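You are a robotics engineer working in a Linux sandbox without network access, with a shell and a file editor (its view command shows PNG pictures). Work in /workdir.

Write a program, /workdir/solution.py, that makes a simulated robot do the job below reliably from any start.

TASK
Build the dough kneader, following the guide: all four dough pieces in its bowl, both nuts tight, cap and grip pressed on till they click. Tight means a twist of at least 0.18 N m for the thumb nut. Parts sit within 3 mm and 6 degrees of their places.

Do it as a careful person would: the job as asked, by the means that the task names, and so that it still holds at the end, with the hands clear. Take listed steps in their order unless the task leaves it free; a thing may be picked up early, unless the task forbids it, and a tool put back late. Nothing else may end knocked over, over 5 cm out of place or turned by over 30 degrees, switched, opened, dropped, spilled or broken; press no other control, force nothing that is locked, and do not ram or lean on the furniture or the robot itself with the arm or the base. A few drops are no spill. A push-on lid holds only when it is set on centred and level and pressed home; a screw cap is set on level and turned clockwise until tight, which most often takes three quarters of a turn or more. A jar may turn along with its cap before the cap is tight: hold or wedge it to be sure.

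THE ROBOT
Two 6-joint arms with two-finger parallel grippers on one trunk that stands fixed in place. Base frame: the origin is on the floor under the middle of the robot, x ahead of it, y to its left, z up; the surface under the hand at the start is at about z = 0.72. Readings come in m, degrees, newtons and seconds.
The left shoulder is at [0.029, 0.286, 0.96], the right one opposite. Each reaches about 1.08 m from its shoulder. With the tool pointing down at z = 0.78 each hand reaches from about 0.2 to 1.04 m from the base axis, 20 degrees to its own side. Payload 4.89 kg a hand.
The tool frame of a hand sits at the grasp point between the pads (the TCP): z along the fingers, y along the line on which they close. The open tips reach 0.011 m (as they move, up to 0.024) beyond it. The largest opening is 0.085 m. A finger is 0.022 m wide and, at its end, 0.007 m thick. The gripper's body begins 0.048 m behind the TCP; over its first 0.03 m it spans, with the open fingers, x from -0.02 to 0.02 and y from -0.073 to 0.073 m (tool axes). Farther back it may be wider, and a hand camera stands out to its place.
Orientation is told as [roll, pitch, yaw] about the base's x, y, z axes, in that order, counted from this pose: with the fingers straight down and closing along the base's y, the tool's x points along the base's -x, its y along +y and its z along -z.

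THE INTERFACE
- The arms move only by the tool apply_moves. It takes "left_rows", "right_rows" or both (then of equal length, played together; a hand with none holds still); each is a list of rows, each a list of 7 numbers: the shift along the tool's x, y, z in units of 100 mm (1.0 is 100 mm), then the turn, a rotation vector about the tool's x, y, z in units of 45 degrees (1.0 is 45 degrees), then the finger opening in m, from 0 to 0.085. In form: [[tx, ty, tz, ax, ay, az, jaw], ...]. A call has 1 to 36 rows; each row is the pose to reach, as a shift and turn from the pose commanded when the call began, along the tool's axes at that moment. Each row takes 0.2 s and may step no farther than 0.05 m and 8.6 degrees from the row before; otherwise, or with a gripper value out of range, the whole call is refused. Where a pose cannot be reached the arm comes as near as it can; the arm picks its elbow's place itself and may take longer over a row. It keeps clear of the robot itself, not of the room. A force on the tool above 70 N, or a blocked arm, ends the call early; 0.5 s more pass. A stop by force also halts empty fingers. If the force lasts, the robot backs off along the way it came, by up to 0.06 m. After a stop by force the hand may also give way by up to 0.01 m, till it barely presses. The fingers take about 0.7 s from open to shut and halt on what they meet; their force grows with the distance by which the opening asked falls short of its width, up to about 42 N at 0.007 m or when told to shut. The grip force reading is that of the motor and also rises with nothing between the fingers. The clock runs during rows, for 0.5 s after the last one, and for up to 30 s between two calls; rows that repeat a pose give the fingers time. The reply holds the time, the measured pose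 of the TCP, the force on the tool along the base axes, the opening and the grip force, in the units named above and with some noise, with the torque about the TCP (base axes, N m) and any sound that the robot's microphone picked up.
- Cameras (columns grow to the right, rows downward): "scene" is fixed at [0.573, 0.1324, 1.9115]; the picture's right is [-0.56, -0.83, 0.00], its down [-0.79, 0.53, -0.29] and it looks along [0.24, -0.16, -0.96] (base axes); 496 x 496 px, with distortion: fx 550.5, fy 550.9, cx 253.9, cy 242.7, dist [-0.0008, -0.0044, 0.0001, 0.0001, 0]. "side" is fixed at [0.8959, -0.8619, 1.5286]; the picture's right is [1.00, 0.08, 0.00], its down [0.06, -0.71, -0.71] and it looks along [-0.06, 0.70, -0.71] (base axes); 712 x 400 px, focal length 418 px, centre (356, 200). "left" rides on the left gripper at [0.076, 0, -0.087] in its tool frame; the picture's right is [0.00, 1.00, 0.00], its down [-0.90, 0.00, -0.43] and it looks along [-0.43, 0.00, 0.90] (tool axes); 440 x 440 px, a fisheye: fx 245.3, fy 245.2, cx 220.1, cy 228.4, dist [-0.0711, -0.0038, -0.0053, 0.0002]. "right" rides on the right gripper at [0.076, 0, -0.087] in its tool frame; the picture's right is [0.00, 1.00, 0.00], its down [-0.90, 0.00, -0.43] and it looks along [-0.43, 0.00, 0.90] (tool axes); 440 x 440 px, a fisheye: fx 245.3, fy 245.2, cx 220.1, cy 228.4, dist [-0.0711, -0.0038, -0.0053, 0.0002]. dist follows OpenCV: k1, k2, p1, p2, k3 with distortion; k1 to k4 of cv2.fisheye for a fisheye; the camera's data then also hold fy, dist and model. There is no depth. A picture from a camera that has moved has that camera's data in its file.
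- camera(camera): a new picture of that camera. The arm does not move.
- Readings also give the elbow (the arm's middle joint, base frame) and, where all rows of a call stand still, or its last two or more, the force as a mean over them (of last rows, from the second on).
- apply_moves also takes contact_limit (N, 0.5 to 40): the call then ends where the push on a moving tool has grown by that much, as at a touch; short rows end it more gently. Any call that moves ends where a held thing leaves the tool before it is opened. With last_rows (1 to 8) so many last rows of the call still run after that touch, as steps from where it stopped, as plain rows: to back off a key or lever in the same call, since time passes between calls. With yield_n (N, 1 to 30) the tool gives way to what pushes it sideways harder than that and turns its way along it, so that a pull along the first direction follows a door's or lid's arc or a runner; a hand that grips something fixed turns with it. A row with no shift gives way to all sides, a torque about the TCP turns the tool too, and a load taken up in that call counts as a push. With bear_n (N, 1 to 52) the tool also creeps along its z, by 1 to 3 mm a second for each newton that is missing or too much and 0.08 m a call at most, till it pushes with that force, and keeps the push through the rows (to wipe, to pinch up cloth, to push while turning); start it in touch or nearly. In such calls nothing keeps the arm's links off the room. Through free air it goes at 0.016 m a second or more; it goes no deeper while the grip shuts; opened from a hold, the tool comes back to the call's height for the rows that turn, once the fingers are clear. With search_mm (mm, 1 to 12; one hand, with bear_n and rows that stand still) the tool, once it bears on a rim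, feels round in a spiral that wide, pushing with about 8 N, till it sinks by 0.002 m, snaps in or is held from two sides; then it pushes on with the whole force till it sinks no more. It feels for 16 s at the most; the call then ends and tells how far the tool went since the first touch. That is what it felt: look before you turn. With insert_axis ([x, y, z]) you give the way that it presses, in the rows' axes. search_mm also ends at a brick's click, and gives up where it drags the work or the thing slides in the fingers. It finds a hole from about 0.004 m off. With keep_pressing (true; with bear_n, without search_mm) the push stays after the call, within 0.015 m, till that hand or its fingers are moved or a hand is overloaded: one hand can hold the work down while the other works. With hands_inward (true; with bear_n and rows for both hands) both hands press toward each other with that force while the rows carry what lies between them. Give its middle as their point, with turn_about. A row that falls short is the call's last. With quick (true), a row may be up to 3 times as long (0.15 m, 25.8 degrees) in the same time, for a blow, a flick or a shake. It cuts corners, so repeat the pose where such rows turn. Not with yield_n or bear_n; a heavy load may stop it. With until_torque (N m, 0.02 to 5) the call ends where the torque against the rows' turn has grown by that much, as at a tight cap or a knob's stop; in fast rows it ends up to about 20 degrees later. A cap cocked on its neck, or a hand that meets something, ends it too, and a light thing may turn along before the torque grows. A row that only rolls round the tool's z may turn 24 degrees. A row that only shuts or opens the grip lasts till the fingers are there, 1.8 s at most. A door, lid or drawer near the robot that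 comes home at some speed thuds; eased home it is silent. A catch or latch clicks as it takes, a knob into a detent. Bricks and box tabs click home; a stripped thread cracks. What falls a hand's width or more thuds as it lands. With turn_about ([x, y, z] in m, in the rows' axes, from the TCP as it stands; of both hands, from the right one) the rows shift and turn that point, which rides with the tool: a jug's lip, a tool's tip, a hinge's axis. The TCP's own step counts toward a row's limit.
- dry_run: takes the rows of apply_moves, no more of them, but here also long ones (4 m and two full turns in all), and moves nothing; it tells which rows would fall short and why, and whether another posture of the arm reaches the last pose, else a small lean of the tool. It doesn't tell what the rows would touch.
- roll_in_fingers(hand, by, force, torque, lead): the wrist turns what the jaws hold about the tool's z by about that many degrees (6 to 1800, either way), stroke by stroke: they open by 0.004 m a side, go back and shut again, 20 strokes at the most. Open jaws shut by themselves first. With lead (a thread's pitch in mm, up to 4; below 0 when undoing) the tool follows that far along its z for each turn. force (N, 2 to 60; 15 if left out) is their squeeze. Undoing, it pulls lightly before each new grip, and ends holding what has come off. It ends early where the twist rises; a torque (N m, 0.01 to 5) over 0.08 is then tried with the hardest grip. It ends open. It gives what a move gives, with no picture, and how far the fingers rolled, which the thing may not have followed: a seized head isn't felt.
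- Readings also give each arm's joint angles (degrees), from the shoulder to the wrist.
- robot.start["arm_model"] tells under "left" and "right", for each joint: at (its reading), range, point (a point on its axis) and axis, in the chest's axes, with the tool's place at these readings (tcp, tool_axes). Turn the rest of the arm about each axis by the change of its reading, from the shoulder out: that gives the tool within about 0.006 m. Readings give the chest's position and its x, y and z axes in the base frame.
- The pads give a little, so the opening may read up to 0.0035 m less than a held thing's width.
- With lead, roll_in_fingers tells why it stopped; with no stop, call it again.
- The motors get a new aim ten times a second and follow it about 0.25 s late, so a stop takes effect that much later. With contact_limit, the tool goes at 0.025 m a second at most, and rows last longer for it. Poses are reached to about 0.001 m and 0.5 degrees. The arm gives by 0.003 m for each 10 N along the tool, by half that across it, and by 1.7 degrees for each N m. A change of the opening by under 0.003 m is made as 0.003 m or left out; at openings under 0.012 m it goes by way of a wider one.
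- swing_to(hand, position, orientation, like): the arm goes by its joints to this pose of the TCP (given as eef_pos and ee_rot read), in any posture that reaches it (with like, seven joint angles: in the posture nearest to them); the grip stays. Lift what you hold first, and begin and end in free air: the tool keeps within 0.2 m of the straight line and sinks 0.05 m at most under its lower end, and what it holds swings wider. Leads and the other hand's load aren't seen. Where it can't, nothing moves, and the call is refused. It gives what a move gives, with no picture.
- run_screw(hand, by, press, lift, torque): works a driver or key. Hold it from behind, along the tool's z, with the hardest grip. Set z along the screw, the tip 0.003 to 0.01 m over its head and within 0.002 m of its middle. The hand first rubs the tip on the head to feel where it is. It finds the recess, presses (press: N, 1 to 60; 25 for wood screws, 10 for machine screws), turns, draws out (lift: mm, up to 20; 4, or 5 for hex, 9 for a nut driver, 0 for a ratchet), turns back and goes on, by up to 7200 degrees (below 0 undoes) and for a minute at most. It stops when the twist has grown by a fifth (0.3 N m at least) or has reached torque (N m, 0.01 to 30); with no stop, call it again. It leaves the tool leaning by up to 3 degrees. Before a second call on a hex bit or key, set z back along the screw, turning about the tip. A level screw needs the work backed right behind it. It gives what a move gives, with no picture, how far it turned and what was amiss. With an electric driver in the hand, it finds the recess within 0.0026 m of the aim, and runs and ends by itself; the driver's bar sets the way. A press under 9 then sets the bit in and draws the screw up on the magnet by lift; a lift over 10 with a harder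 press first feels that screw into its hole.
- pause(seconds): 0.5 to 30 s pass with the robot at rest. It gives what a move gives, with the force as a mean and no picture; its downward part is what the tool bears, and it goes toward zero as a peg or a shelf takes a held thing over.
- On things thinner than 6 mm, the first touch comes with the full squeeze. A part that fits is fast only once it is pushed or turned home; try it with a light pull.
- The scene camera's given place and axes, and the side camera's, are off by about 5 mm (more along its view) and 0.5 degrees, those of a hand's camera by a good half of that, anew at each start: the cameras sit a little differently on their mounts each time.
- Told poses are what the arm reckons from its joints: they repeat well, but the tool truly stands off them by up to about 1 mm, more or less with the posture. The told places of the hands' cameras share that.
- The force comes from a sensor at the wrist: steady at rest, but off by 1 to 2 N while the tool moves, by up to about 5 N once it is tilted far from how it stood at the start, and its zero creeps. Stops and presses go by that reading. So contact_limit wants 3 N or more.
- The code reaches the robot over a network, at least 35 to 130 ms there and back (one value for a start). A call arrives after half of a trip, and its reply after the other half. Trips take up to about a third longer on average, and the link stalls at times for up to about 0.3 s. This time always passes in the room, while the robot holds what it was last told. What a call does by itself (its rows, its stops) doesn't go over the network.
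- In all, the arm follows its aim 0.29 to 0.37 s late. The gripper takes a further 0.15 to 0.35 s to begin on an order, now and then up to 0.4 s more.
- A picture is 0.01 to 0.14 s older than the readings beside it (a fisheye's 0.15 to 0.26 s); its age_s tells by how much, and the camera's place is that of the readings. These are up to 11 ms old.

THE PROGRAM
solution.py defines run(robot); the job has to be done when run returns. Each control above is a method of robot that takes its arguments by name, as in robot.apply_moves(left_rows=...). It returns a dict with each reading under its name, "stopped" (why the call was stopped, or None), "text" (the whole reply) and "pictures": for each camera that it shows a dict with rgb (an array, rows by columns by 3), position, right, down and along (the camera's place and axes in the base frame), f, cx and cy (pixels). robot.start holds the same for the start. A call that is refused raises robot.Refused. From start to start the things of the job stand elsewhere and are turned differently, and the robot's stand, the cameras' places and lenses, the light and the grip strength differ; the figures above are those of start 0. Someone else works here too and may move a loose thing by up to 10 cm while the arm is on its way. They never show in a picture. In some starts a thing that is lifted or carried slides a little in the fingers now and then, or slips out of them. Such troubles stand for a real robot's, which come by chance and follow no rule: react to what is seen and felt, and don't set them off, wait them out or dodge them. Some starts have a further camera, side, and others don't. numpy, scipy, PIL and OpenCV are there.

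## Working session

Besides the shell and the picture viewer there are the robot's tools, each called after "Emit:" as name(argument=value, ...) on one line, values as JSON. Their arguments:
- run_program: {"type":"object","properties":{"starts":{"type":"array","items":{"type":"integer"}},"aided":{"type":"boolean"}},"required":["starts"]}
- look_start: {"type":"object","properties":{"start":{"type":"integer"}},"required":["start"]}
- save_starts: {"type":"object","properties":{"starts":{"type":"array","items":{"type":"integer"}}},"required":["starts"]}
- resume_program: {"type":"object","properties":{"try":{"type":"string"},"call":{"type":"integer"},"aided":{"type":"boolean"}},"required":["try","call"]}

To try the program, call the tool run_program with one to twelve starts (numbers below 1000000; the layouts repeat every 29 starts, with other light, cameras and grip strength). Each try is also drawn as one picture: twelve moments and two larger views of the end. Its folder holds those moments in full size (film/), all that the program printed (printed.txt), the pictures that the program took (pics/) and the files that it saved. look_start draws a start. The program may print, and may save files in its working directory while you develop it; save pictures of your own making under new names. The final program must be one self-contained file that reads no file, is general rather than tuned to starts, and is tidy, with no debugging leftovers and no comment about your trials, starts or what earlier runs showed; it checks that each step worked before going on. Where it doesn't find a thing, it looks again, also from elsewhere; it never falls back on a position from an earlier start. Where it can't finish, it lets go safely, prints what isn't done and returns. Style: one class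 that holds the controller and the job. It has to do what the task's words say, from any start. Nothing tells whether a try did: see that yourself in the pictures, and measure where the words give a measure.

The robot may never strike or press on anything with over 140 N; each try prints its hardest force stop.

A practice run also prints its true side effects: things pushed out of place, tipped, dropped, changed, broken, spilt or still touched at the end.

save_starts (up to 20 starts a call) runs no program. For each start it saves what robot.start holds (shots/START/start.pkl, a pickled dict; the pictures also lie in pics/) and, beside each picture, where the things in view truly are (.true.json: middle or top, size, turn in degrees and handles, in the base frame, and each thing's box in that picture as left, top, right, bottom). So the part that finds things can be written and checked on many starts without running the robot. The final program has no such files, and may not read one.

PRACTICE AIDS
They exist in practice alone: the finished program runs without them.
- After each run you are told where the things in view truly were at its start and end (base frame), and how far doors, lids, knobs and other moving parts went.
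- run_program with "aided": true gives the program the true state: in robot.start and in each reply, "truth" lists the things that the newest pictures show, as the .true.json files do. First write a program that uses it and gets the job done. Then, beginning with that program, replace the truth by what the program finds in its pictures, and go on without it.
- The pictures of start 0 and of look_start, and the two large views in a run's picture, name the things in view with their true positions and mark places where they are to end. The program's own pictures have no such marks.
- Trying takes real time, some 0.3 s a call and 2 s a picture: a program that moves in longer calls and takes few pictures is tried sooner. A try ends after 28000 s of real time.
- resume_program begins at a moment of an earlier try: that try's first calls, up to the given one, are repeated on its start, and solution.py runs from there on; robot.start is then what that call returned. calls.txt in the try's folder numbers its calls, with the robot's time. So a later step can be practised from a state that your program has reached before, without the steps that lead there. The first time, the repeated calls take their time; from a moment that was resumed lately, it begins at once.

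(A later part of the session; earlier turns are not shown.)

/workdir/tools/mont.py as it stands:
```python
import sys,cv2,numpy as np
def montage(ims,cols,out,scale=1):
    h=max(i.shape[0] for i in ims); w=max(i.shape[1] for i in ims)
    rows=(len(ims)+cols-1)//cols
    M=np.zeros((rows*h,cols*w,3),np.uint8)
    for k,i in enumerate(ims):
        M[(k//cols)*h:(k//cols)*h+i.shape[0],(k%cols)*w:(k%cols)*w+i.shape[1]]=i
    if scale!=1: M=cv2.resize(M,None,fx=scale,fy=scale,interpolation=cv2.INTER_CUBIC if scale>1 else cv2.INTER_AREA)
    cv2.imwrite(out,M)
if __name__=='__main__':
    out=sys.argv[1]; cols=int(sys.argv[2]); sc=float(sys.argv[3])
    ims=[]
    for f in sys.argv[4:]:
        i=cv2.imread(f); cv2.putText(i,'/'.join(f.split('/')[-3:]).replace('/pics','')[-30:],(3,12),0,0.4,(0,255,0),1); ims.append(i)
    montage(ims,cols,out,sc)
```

```bash
cd /workdir; ls runs/004_start3 runs/004_start3/pics | head -70; head -c 7000 runs/004_start3/printed.txt; head -20 runs/004_start3/calls.txt | cut -c1-200
```

```text
runs/004_start3:
calls.txt
film
film.png
pics
printed.txt
solution.py

runs/004_start3/pics:
000_left.json
000_left.png
000_right.json
000_right.png
000_scene.json
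000_scene.png
000_side.json
000_side.png
005_right.json
005_right.png
007_right.json
007_right.png
009_right.json
009_right.png
011_right.json
011_right.png
015_right.json
015_right.png
017_right.json
017_right.png
020_right.json
020_right.png
022_right.json
022_right.png
026_right.json
026_right.png
029_right.json
029_right.png
031_right.json
031_right.png
035_right.json
035_right.png
037_right.json
037_right.png
039_right.json
039_right.png
045_left.json
045_left.png
047_left.json
047_left.png
049_left.json
049_left.png
052_left.json
052_left.png
054_left.json
054_left.png
['Refused', 'start']
[{'name': 'kneader base', 'centre': [0.822, -0.1, 0.798], 'size': [0.25, 0.16, 0.138], 'yaw': -90.0, 'tilt': 0, 'foot_top_z': [0.729, 0.867]}, {'name': 'kneader bowl', 'centre': [0.882, 0.155, 0.769], 'size': [0.168, 0.168, 0.08], 'yaw': -90.0, 'tilt': 0, 'foot_top_z': [0.729, 0.809]}, {'name': 'dough paddle', 'centre': [0.917, -0.325, 0.797], 'size': [0.12, 0.032, 0.136], 'yaw': -90.0, 'tilt': 0, 'foot_top_z': [0.729, 0.865]}, {'name': 'dough piece', 'centre': [0.728, 0.242, 0.745], 'size': [0.04, 0.04, 0.032], 'yaw': 50.0, 'tilt': 0, 'foot_top_z': [0.729, 0.761]}, {'name': 'dough piece', 'centre': [0.659, 0.319, 0.745], 'size': [0.04, 0.04, 0.032], 'yaw': -37.0, 'tilt': 0, 'foot_top_z': [0.729, 0.761]}, {'name': 'dough piece', 'centre': [0.699, 0.142, 0.745], 'size': [0.04, 0.04, 0.032], 'yaw': 27.0, 'tilt': 0, 'foot_top_z': [0.729, 0.761]}, {'name': 'dough piece', 'centre': [0.61, -0.044, 0.736], 'size': [0.04, 0.04, 0.032], 'yaw': 161.0, 'tilt': 0, 'foot_top_z': [0.72, 0.752]}, {'name': 'cross bar', 'centre': [0.79, -0.457, 0.735], 'size': [0.244, 0.04, 0.012], 'yaw': 102.0, 'tilt': 0, 'foot_top_z': [0.729, 0.741]}, {'name': 'brass bush', 'centre': [0.686, -0.515, 0.739], 'size':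 [0.034, 0.032, 0.021], 'yaw': -157.0, 'tilt': 0, 'foot_top_z': [0.729, 0.75]}, {'name': 'crank arm', 'centre': [0.687, -0.227, 0.747], 'size': [0.089, 0.026, 0.036], 'yaw': 125.0, 'tilt': 0, 'foot_top_z': [0.729, 0.765]}, {'name': 'thumb nut', 'centre': [0.984, -0.401, 0.738], 'size': [0.029, 0.029, 0.018], 'yaw': -169.0, 'tilt': 0, 'foot_top_z': [0.729, 0.747]}, {'name': 'thumb nut', 'centre': [0.962, -0.536, 0.738], 'size': [0.029, 0.029, 0.018], 'yaw': 15.0, 'tilt': 0, 'foot_top_z': [0.729, 0.747]}, {'name': 'red cap', 'centre': [0.604, -0.583, 0.727], 'size': [0.022, 0.022, 0.015], 'yaw': -98.0, 'tilt': 0, 'foot_top_z': [0.72, 0.735]}, {'name': 'wooden grip', 'centre': [0.806, 0.305, 0.741], 'size': [0.027, 0.027, 0.043], 'yaw': 91.0, 'tilt': 86, 'foot_top_z': [0.727, 0.756]}, {'name': 'orange t-shirt', 'centre': [0.843, -0.696, 0.752], 'corners': [[0.89, -0.813, 0.728], [0.942, -0.74, 0.722], [0.772, -0.596, 0.724], [0.742, -0.645, 0.724]], 'top_z': 0.831, 'own_corners': [[0.764, -0.7, 0.721], [0.836, -0.692, 0.721], [0.892, -0.794, 0.721], [0.788, -0.619, 0.721]], 'lies_open': 0.21, 'neck': [0.927, -0.718, 0.725]}]
go left [0.5  0.4  1.05] err [-0.5  0.2  0.3] None [0.0, -0.4, 0.1] 0.0853 [-15.3, -8.6, 0.0, 111.5, 102.9, 89.8, -15.3] []
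go right [ 0.7 -0.3  1. ] err [-0.1 -1.3 -0.7] None [0.0, 0.0, -0.1] 0.0853 [-1.4, 22.3, 0.0, 84.3, 106.7, 90.0, -1.4] []
time_s: 4.5
left_eef_pos: [0.5, 0.3998, 1.05]
left_ee_rot: [0.0, 0.0, 0.0]
left_ft_force: [0.0, 0.0, -0.3]
left_torque: [0.01, 0.0, 0.0]
left_gripper_width: 0.0853
left_finger_force: 0.1
left_joint angles: [-15.1, -8.4, 0.0, 111.4, 103.0, 90.0, -15.1]
left_elbow: [0.002, 0.397, 1.3802]
right_eef_pos: [0.6999, -0.3013, 0.9993]
right_ee_rot: [0.0, -0.1, 0.0]
right_ft_force: [0.0, 0.0, -0.1]
right_torque: [0.01, 0.01, 0.01]
right_gripper_width: 0.0853
right_finger_force: 0.0
right_joint angles: [-1.4, 22.3, 0.0, 84.3, 106.7, 90.0, -1.4]
right_elbow: [0.221, -0.417, 1.3529]
right joints allow a turn about the tool's z of: [170.0, -170.0]
chest position: [-0.0001, -0.0001, 0.9601]
chest axes: [[1.0, 0.0, 0.0], [0.0, 1.0, 0.0], [0.0, 0.0, 1.0]]
dict_keys(['stopped', 'text', 'time_s', 'left_eef_pos', 'left_ee_rot', 'left_ft_force', 'left_torque', 'left_gripper_width', 'left_finger_force', 'left_joint angles', 'left_elbow', 'right_eef_pos', 'right_ee_rot', 'right_ft_force', 'right_torque', 'right_gripper_width', 'right_finger_force', 'right_joint angles', 'right_elbow', "right joints allow a turn about the tool's z of", 'chest position', 'chest axes', 'truth', 'pictures'])
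go right [ 1.0388 -0.18    0.984 ] err [-44.8 -15.1   1.1] None [-0.1, 1.3, 0.1] 0.0853 [6.0, 73.3, 0.0, 1.2, 91.9, 92.0, 5.8] []
go right [ 1.0388 -0.18    0.904 ] err [-36.3 -10.7  62.6] None [0.1, 1.1, 0.2] 0.0853 [6.2, 75.0, 0.0, 1.1, 94.4, 92.1, 6.0] []
go right [ 1.0388 -0.02    0.984 ] err [ -36.3 -169.   -17.4] None [0.4, 0.8, -0.3] 0.0853 [6.4, 75.0, 0.0, 1.1, 94.5, 92.1, 6.1] []
go right [ 1.0388 -0.02    0.904 ] err [ -35.4 -157.9   57.3] None [0.0, 0.9, 0.2] 0.0853 [7.0, 75.4, 0.0, 1.3, 95.6, 91.9, 6.8] []
taken
dict_keys(['stopped', 'text', 'taken', 'truth', 'pictures'])
go right [ 0.75 -0.3   1.  ] err [-0.7 -0.3  1.1] None [-0.1, 0.2, 0.1] 0.0853 [-1.1, 28.7, 0.0, 74.6, 103.6, 90.2, -1.3] []
go right [ 0.686 -0.515  0.799] err [-0.5 -0.3  0.2] None [0.4, 0.3, 0.1] 0.0853 [-20.9, 33.8, 0.0, 100.1, 133.8, 89.9, -21.1] []
go right [ 0.604 -0.583  0.787] err [-0.2  0.2 -0.2] None [0.2, 0.1, 0.0] 0.0853 [-30.3, 28.7, 0.0, 112.2, 140.9, 89.9, -30.1] []
go right [ 0.687 -0.227  0.807] err [-0.3 -1.3 -0.4] None [-0.2, 0.0, -0.3] 0.0853 [5.2, 35.5, 0.0, 95.5, 130.7, 90.0, 5.2] []
go right [ 0.79  -0.457  0.795] err [-0.5 -0.2  0.1] None [-0.2, 0.3, -0.1] 0.0853 [-13.4, 44.5, 0.0, 80.6, 125.0, 90.1, -13.5] []
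go right [ 0.984 -0.401  0.938] err [-22.4  -4.9 -15.7] None [-0.2, -0.4, 0.2] 0.0853 [-7.7, 73.2, 0.0, 4.8, 78.4, 89.9, -7.8] []
go right [ 0.984 -0.401  0.778] err [ 0.  -0.4  0.3] None [-0.1, 0.1, 0.4] 0.0853 [-7.2, 82.5, 0.0, 6.9, 89.6, 89.9, -7.3] []
go right [ 0.984 -0.401  0.938] err [  -1.    -0.2 -130.1] None [0.4, -0.1, -0.3] 0.0853 [-7.2, 82.3, 0.0, 2.9, 85.6, 89.9, -7.3] []
go right [ 0.917 -0.325  0.937] err [0.3 0.5 0.1] None [-0.1, 0.2, -0.4] 0.0853 [-2.4, 58.1, 0.0, 32.7, 90.7, 90.5, -2.0] []
go right [ 0.877 -0.325  0.857] err [-0.3  0.8 -0.3] None [0.0, 0.0, -0.2] 0.0853 [-2.7, 52.7, 0.0, 54.8, 107.4, 89.9, -2.8] []
go right [ 0.877 -0.325  0.957] err [-0.4 -0.4  0.5] None [-0.1, -0.3, -0.2] 0.0853 [-2.8, 49.0, 0.0, 46.7, 95.8, 89.9, -2.9] []
go right [ 0.822 -0.1    0.938] err [ 0.5 -0.1  0.1] None [-0.1, -0.3, -0.1] 0.0853 [13.4, 50.3, 0.0, 47.2, 97.5, 90.0, 13.4] []
go right [ 0.822 -0.205  0.898] err [0.  0.2 0.1] None [0.1, 0.1, 0.0] 0.0853 [6.0, 45.9, 0.0, 61.3, 107.3, 89.8, 5.9] []
go right [ 0.792 -0.205  0.858] err [-0.4  0.  -0.1] None [0.0, -0.3, 0.2] 0.0853 [6.2, 44.0, 0.0, 71.0, 115.1, 89.9, 6.2] []
go right [ 0.792 -0.205  0.958] err [ 0.7 -0.1  0.1] None [0.1, 0.3, -0.6] 0.0853 [6.4, 39.6, 0.0, 63.1, 102.4, 90.4, 6.8] []
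go right [ 0.6  -0.4   1.05] err [ 0.2 -0.9 -1.5] None [0.9, 0.2, -0.6] 0.0853 [-12.5, 5.6, 0.0, 98.1, 103.8, 89.5, -12.6] []
go left [0.882 0.155 0.889] err [-0.4  0.1 -0.7] None [-0.4, 0.3, -0.1] 0.0853 [8.9, 58.9, 0.0, 38.2, 97.1, 90.0, 8.9] []
go left [0.806 0.305 0.891] err [0.  0.4 0. ] None [0.0, 0.0, -0.3] 0.0853 [-1.5, 41.0, 0.0, 71.1, 112.2, 89.8, -1.5] []
go left [0.806 0.305 0.781] err [0.5 0.1 0.2] None [-0.4, -0.2, 0.0] 0.0853 [-1.4, 48.4, 0.0, 75.7, 124.3, 90.1, 88.6] []
go left [0.806 0.305 0.781] err [-0.2  0.   0.5] None [-0.3, -0.1, -0.2] 0.0853 [-1.4, 48.4, 0.0, 75.5, 123.7, 90.1, -1.3] []
go left [0.806 0.305 0.781] err [-0.3 -0.2 -0.7] None [0.1, -0.1, 0.1] 0.0853 [-1.1 1.9 s apply_moves
2 4.5 s apply_moves
3 6.9 s apply_moves
4 7.0 s camera
5 8.8 s apply_moves
6 8.9 s camera
7 9.8 s apply_moves
8 9.9 s camera
9 10.8 s apply_moves
10 10.9 s camera
11 13.1 s apply_moves
12 15.2 s apply_moves
13 15.3 s camera
14 16.6 s apply_moves
15 16.7 s camera
16 20.1 s apply_moves
17 20.2 s camera
18 22.1 s apply_moves
19 22.2 s camera
20 25.1 s apply_moves
```

```bash
cd /workdir; P=runs/004_start3/pics; python3 tools/mont.py v/a.png 2 2 $P/005_right.png $P/009_right.png $P/015_right.png $P/017_right.png;  python3 tools/mont.py v/b.png 2 2 $P/020_right.png $P/022_right.png $P/026_right.png $P/031_right.png; python3 tools/mont.py v/c.png 2 2 $P/029_right.png $P/035_right.png $P/037_right.png $P/039_right.png;  python3 tools/mont.py v/d.png 2 2 $P/045_left.png $P/049_left.png $P/052_left.png $P/054_left.png
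```

```text
(no output)
```

View /workdir/v/a.png

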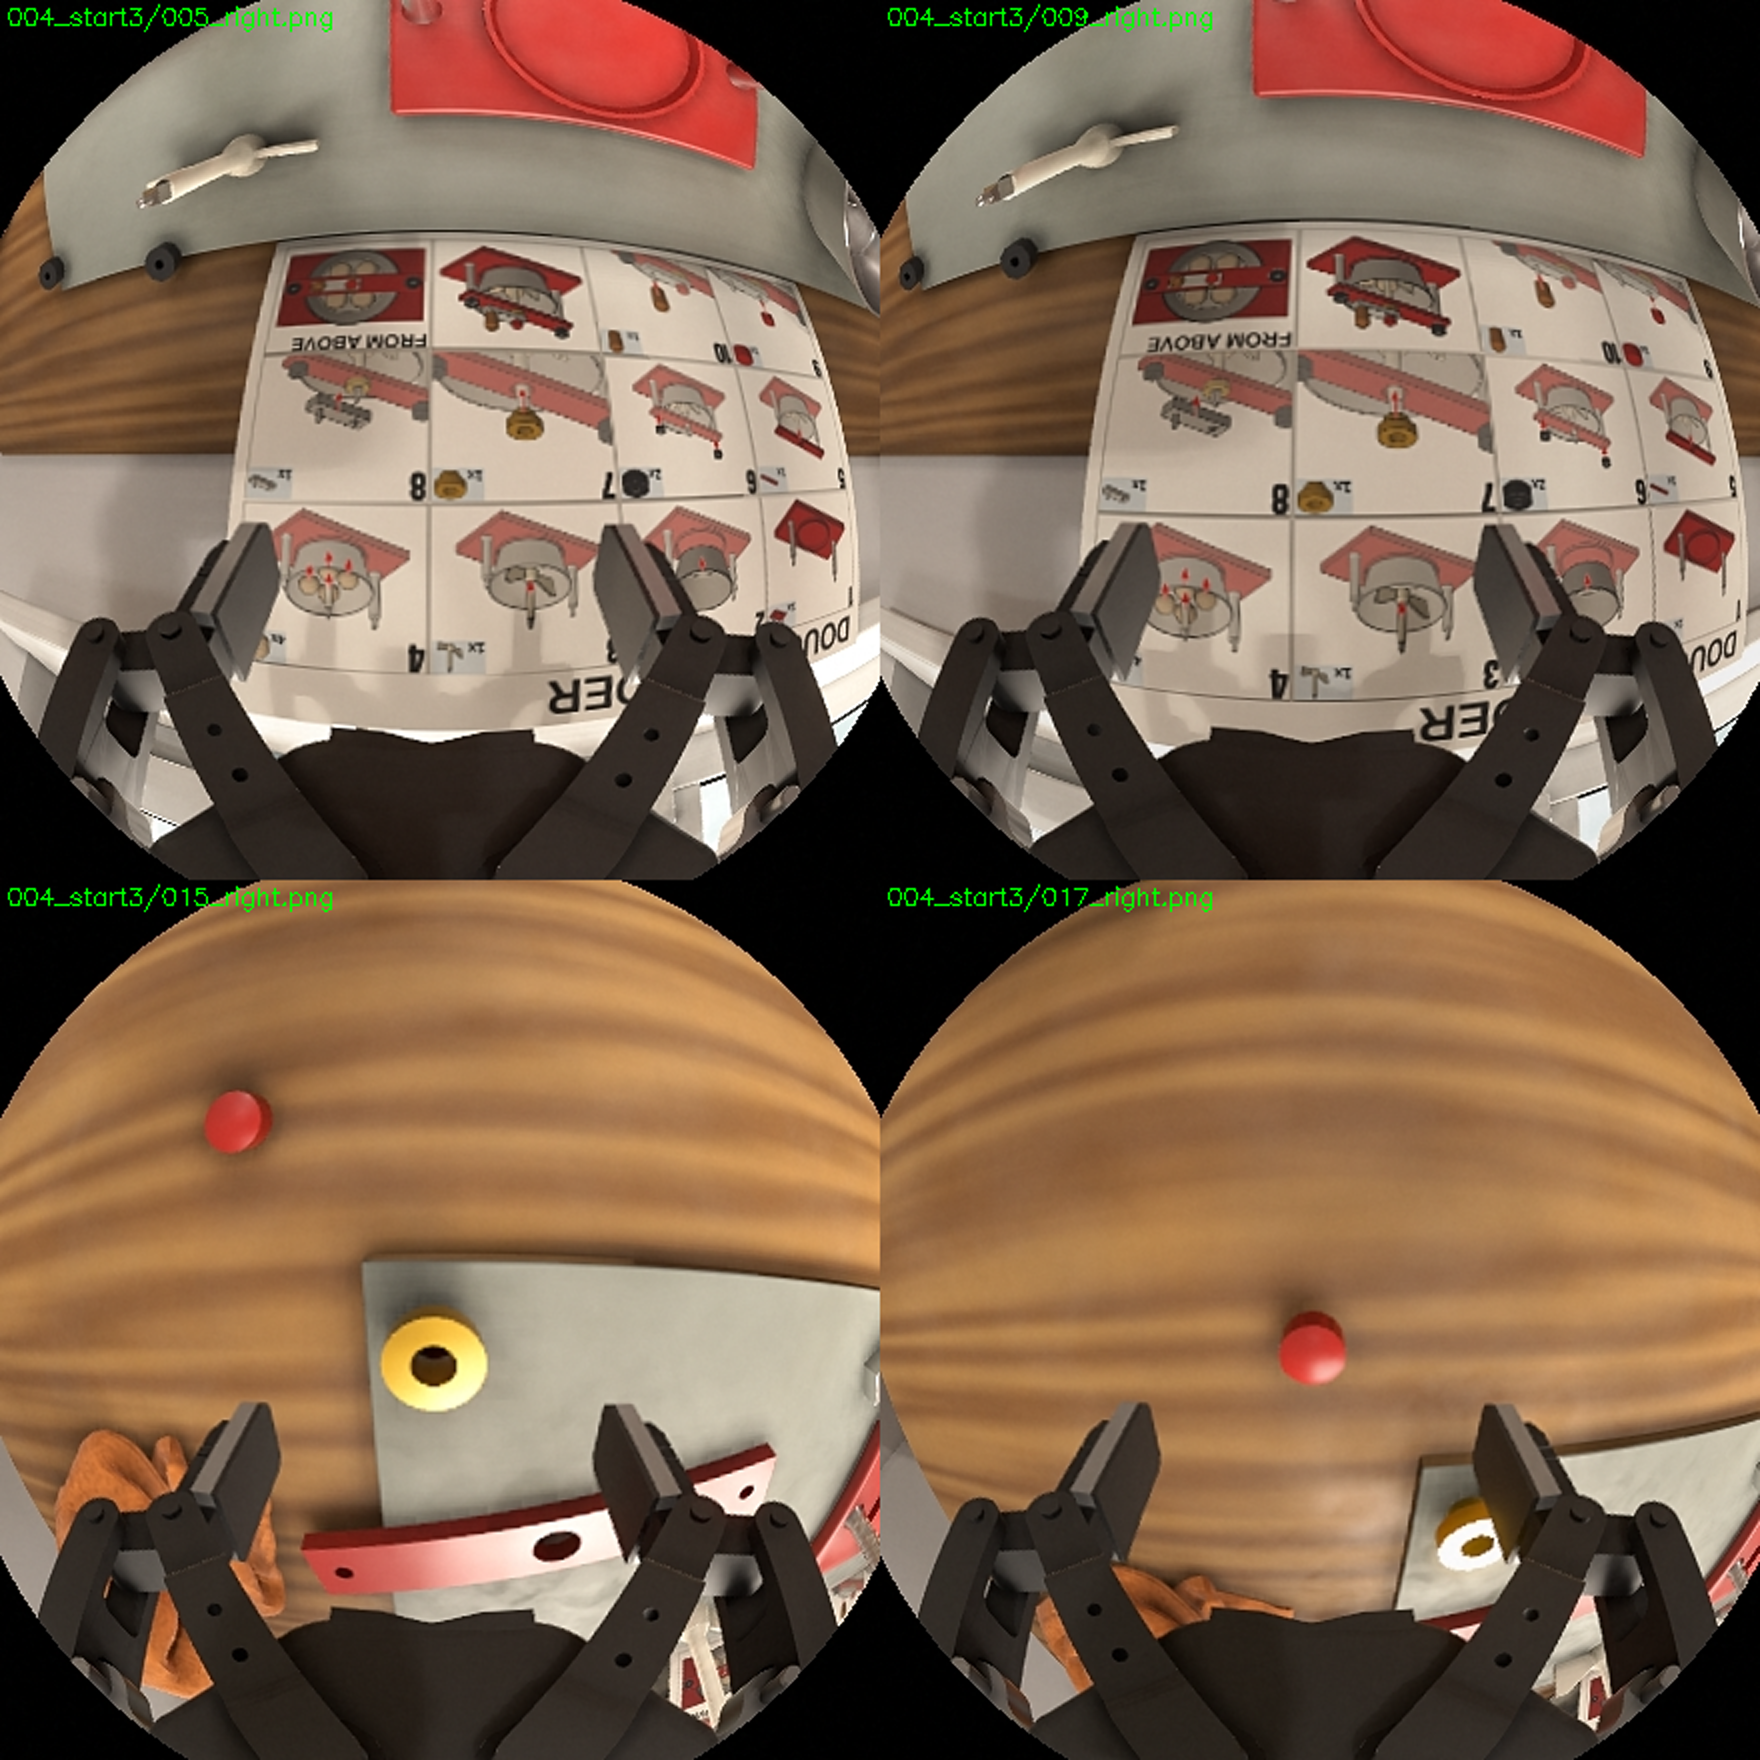

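View /workdir/v/b.png

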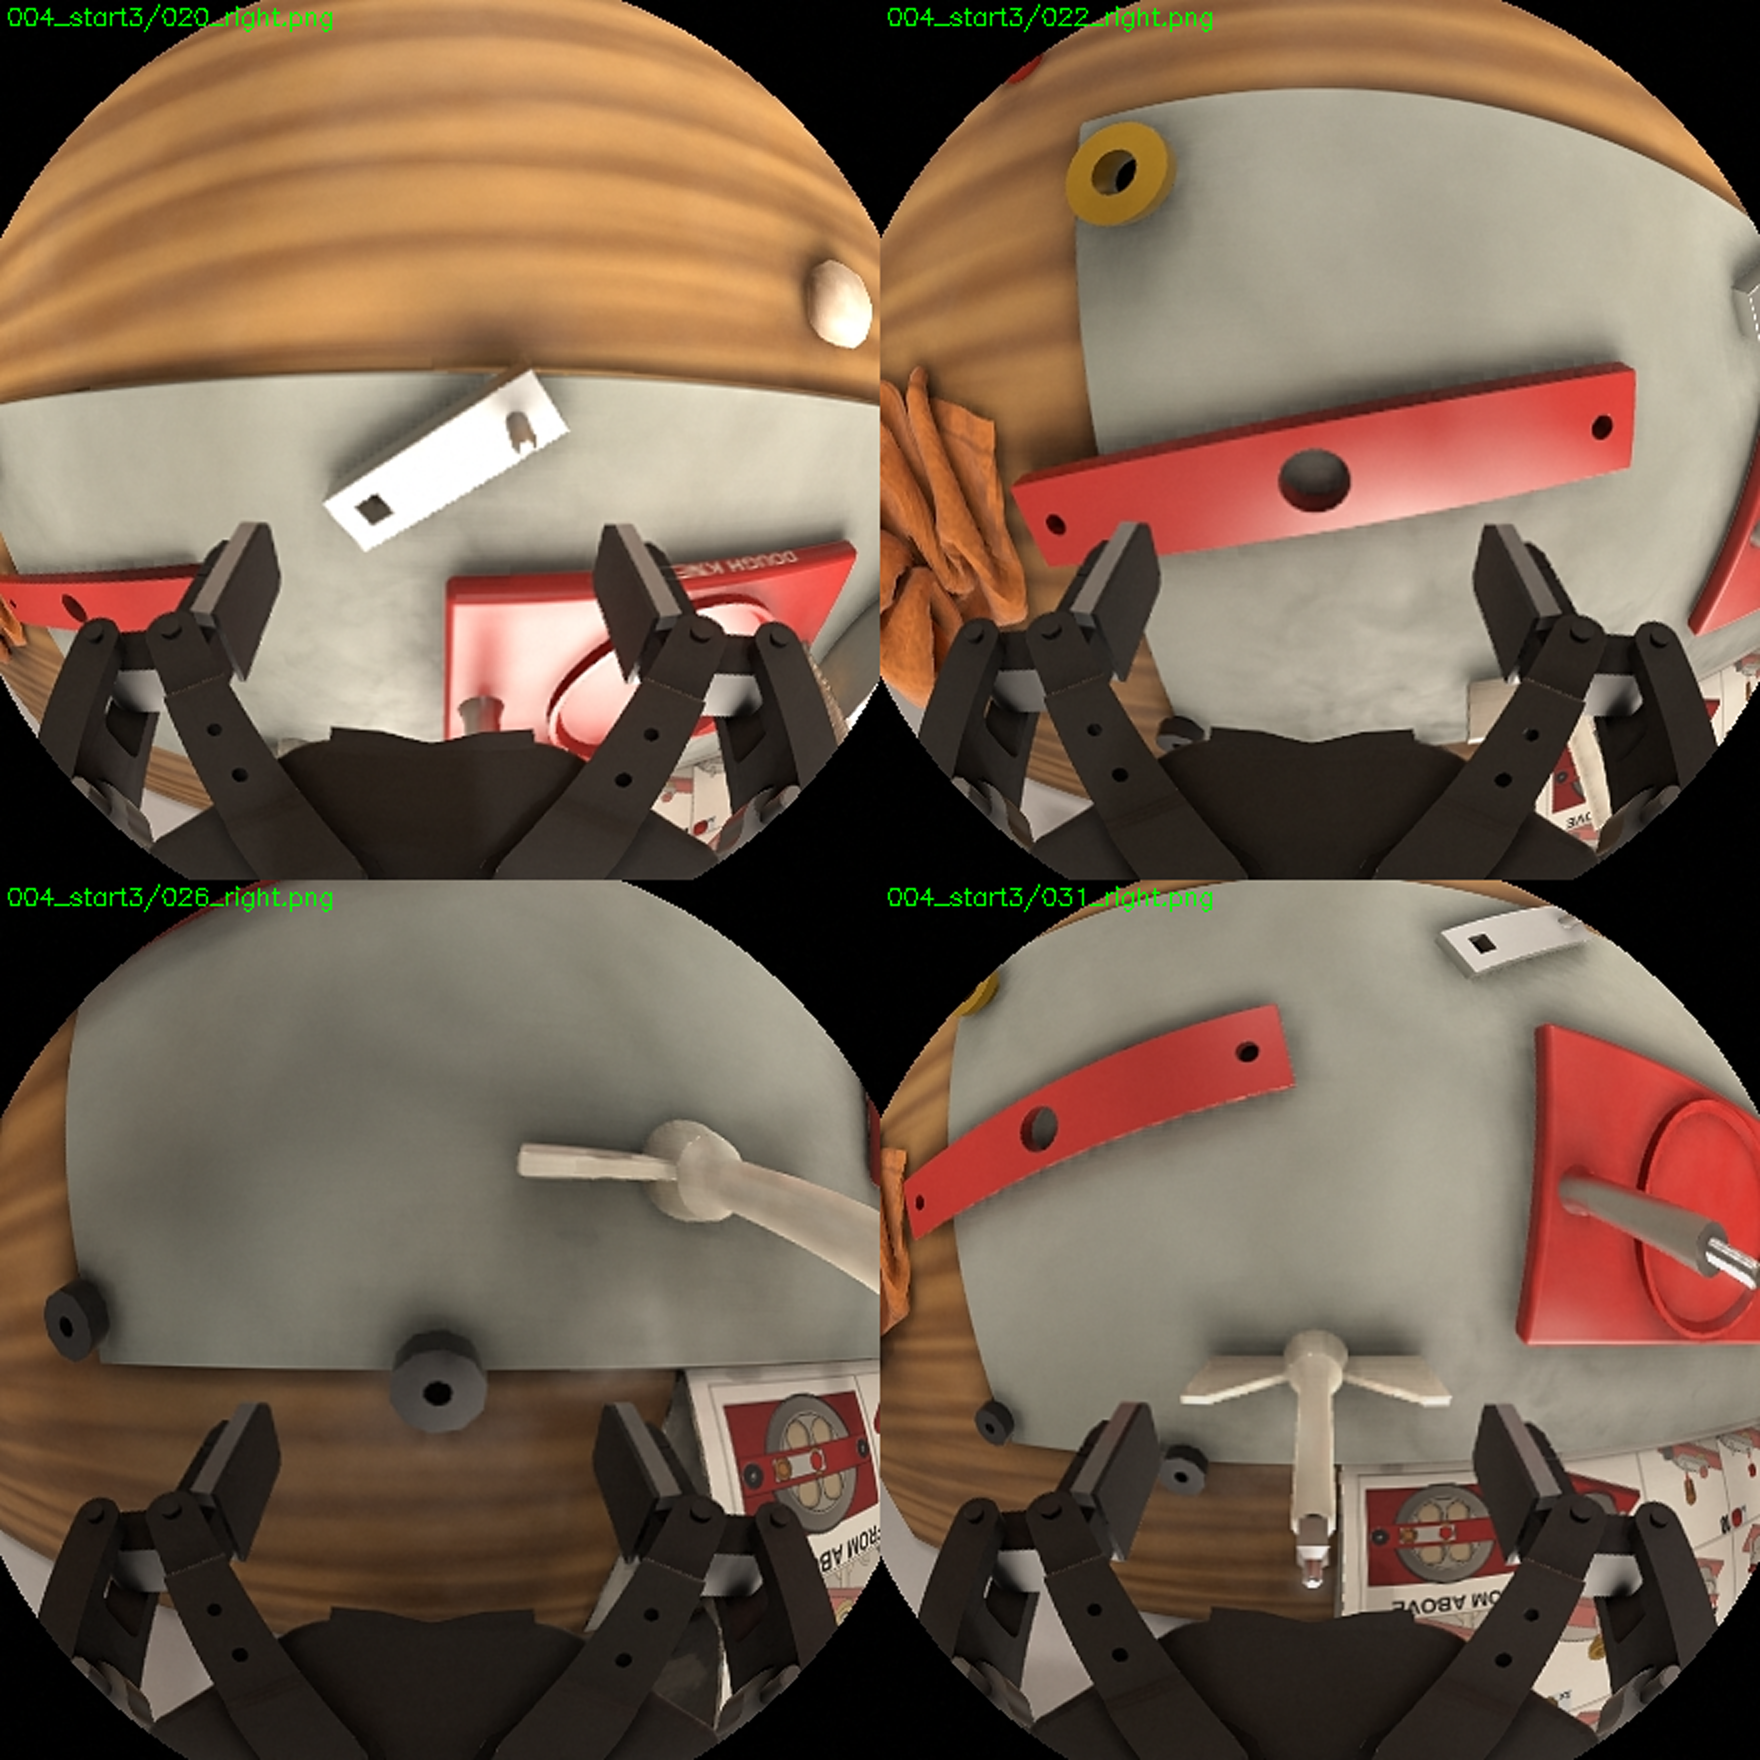

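View /workdir/v/c.png

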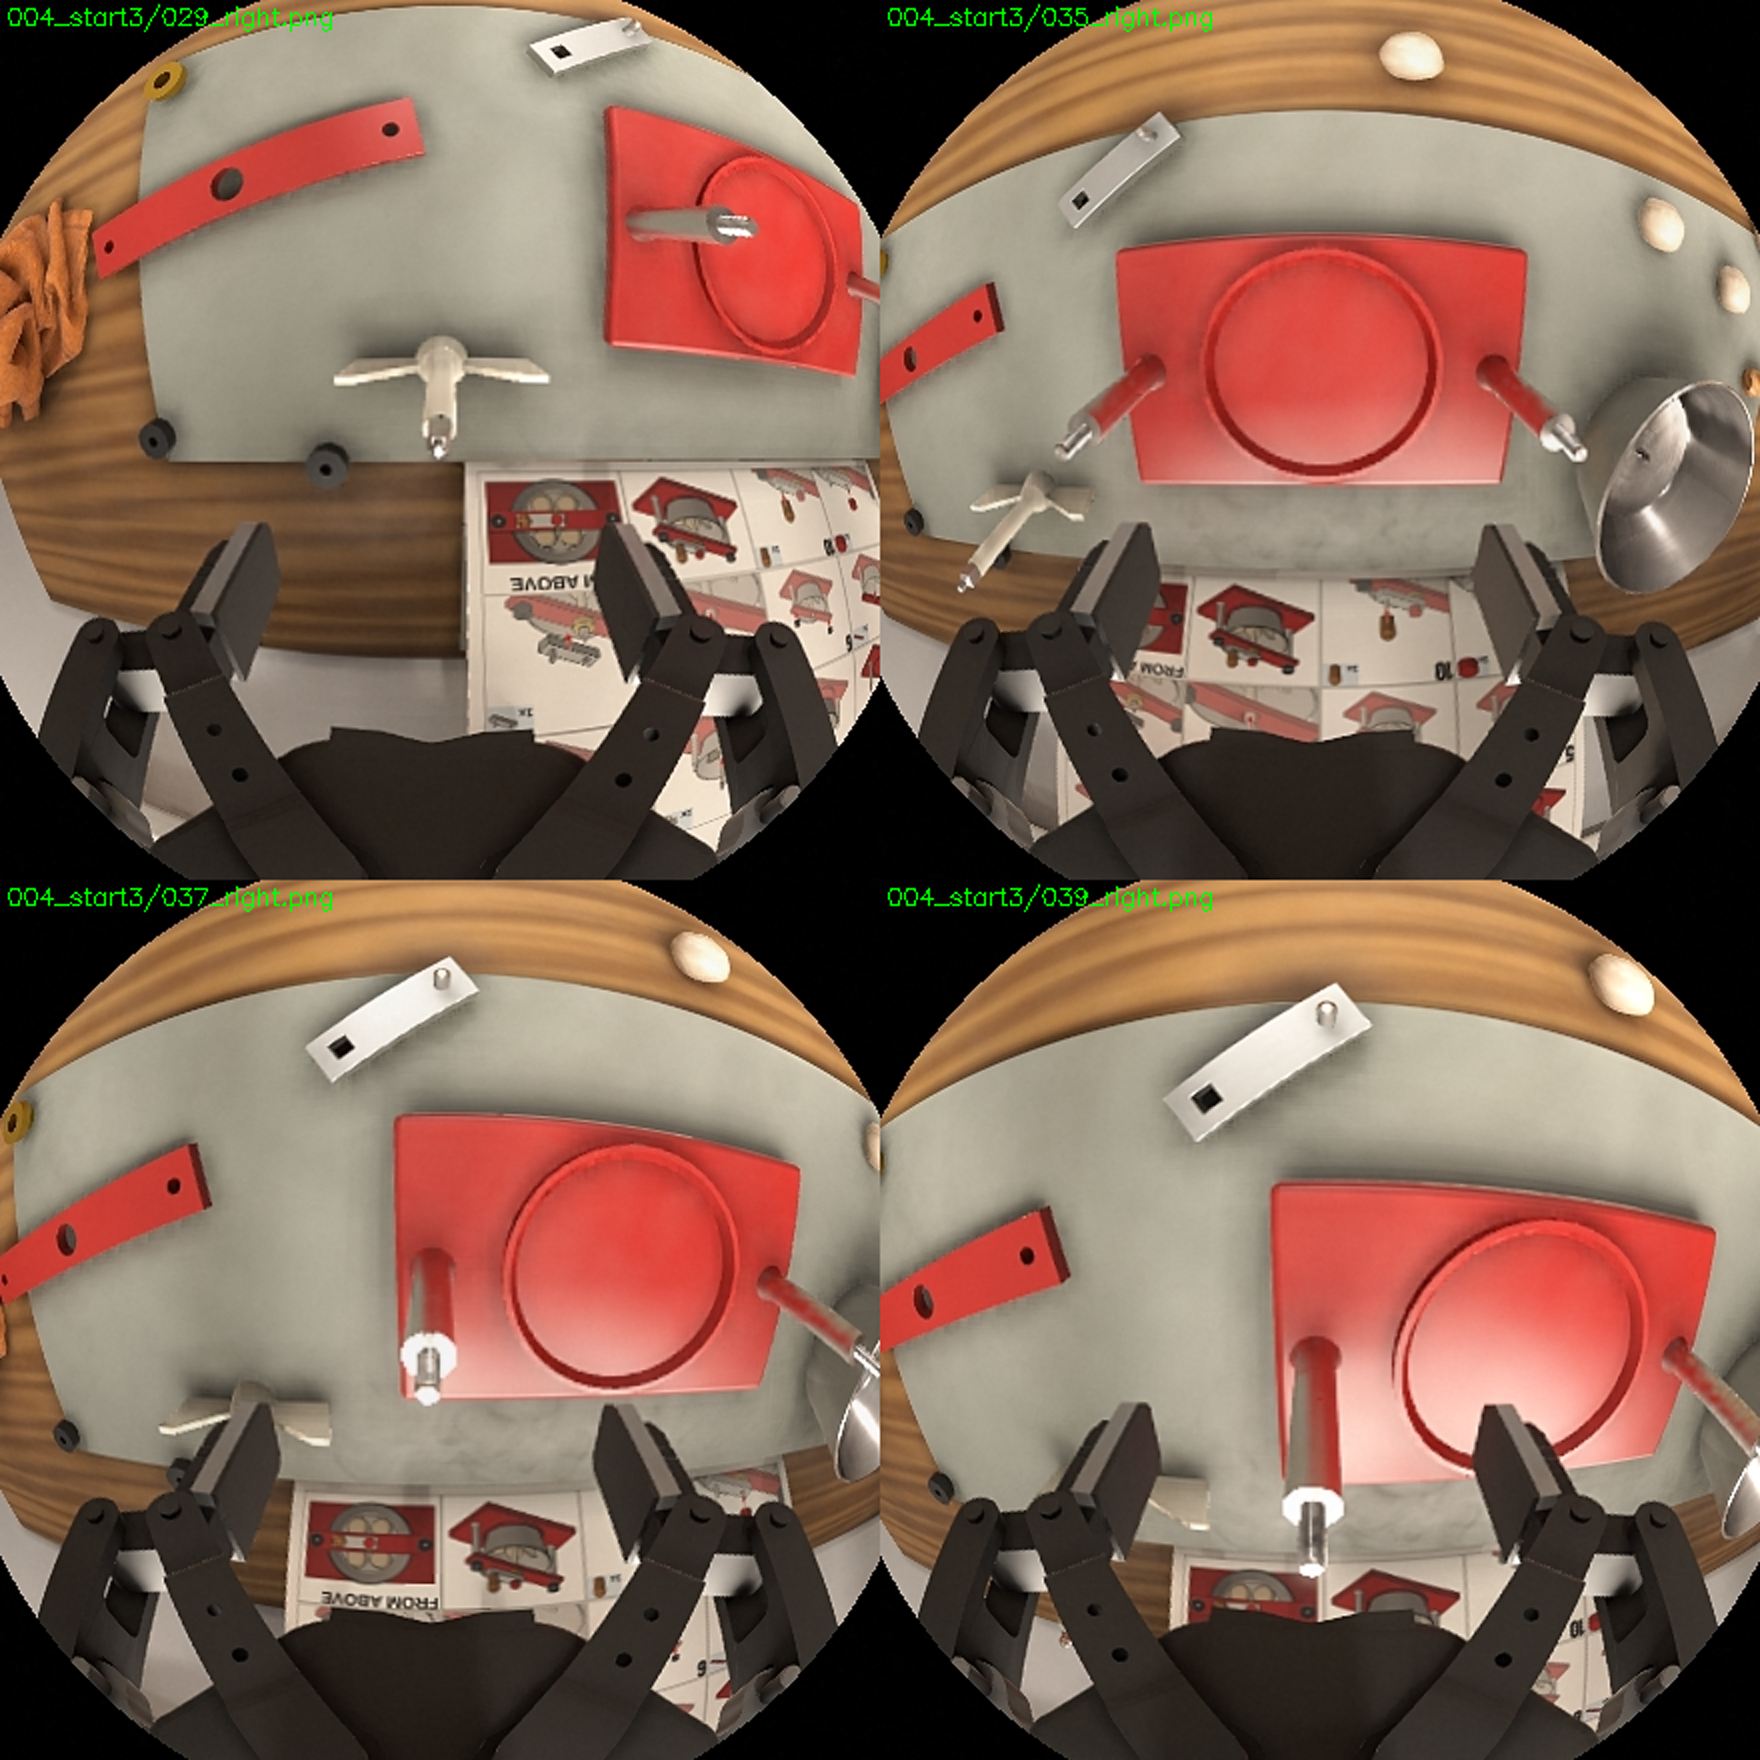

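View /workdir/v/d.png

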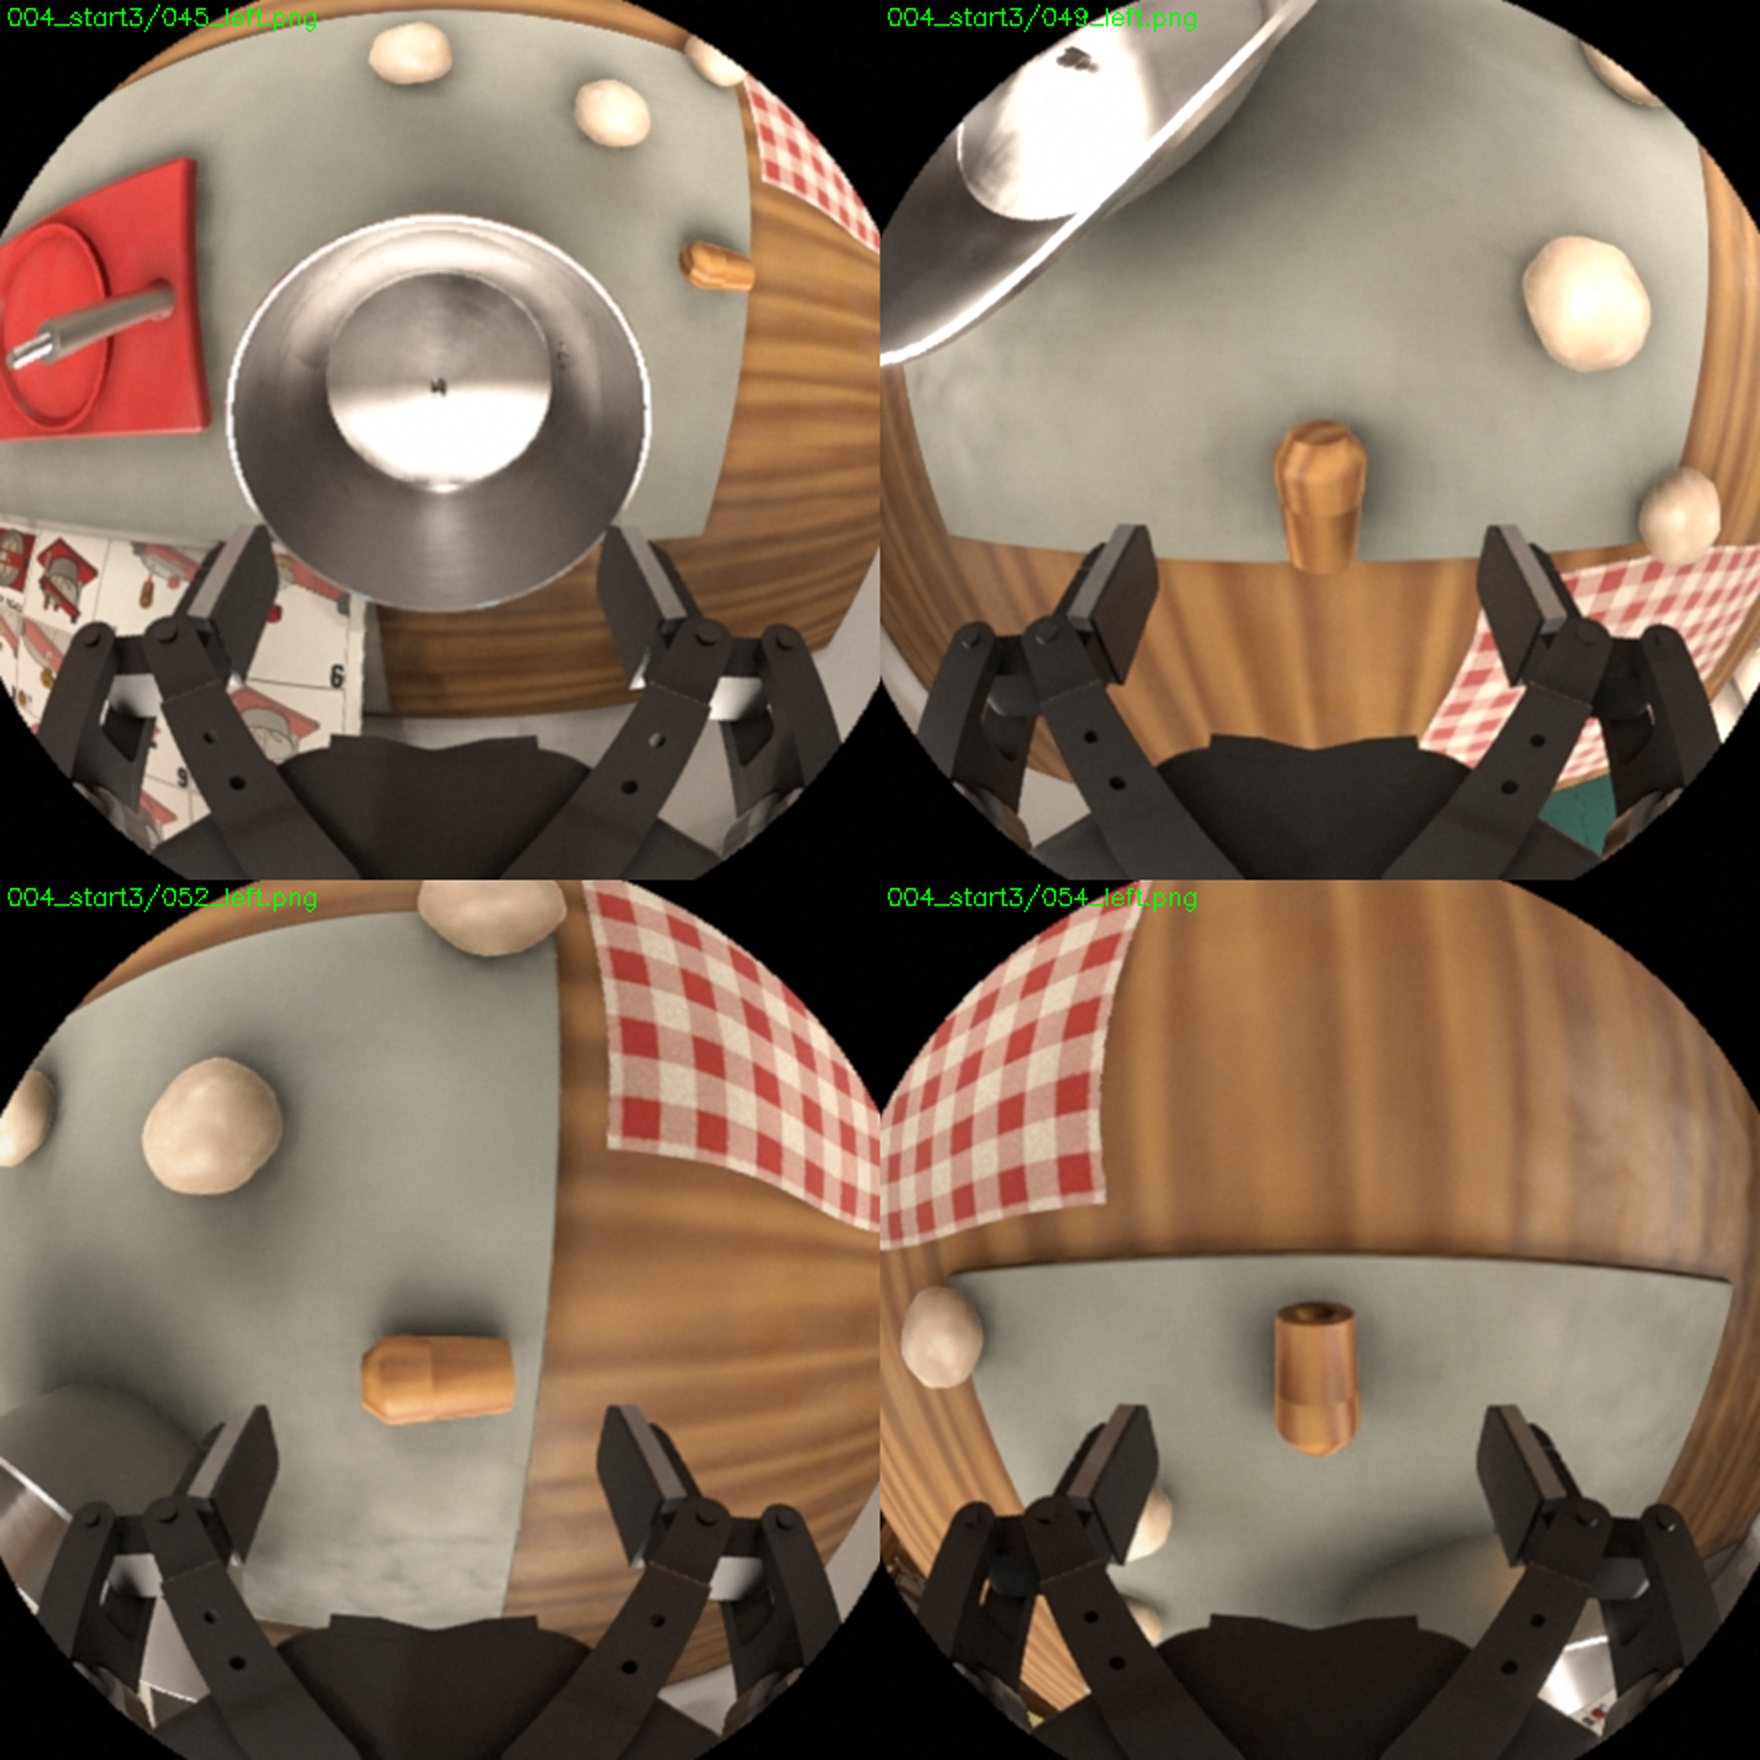

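```bash
cd /workdir; P=runs/004_start3/pics; python3 -c "
import cv2
i=cv2.imread('$P/009_right.png')[105:360,90:440]
cv2.imwrite('v/a.png',cv2.resize(i[::-1,::-1],None,fx=4,fy=4,interpolation=cv2.INTER_LANCZOS4))"
```

```text
(no output)
```

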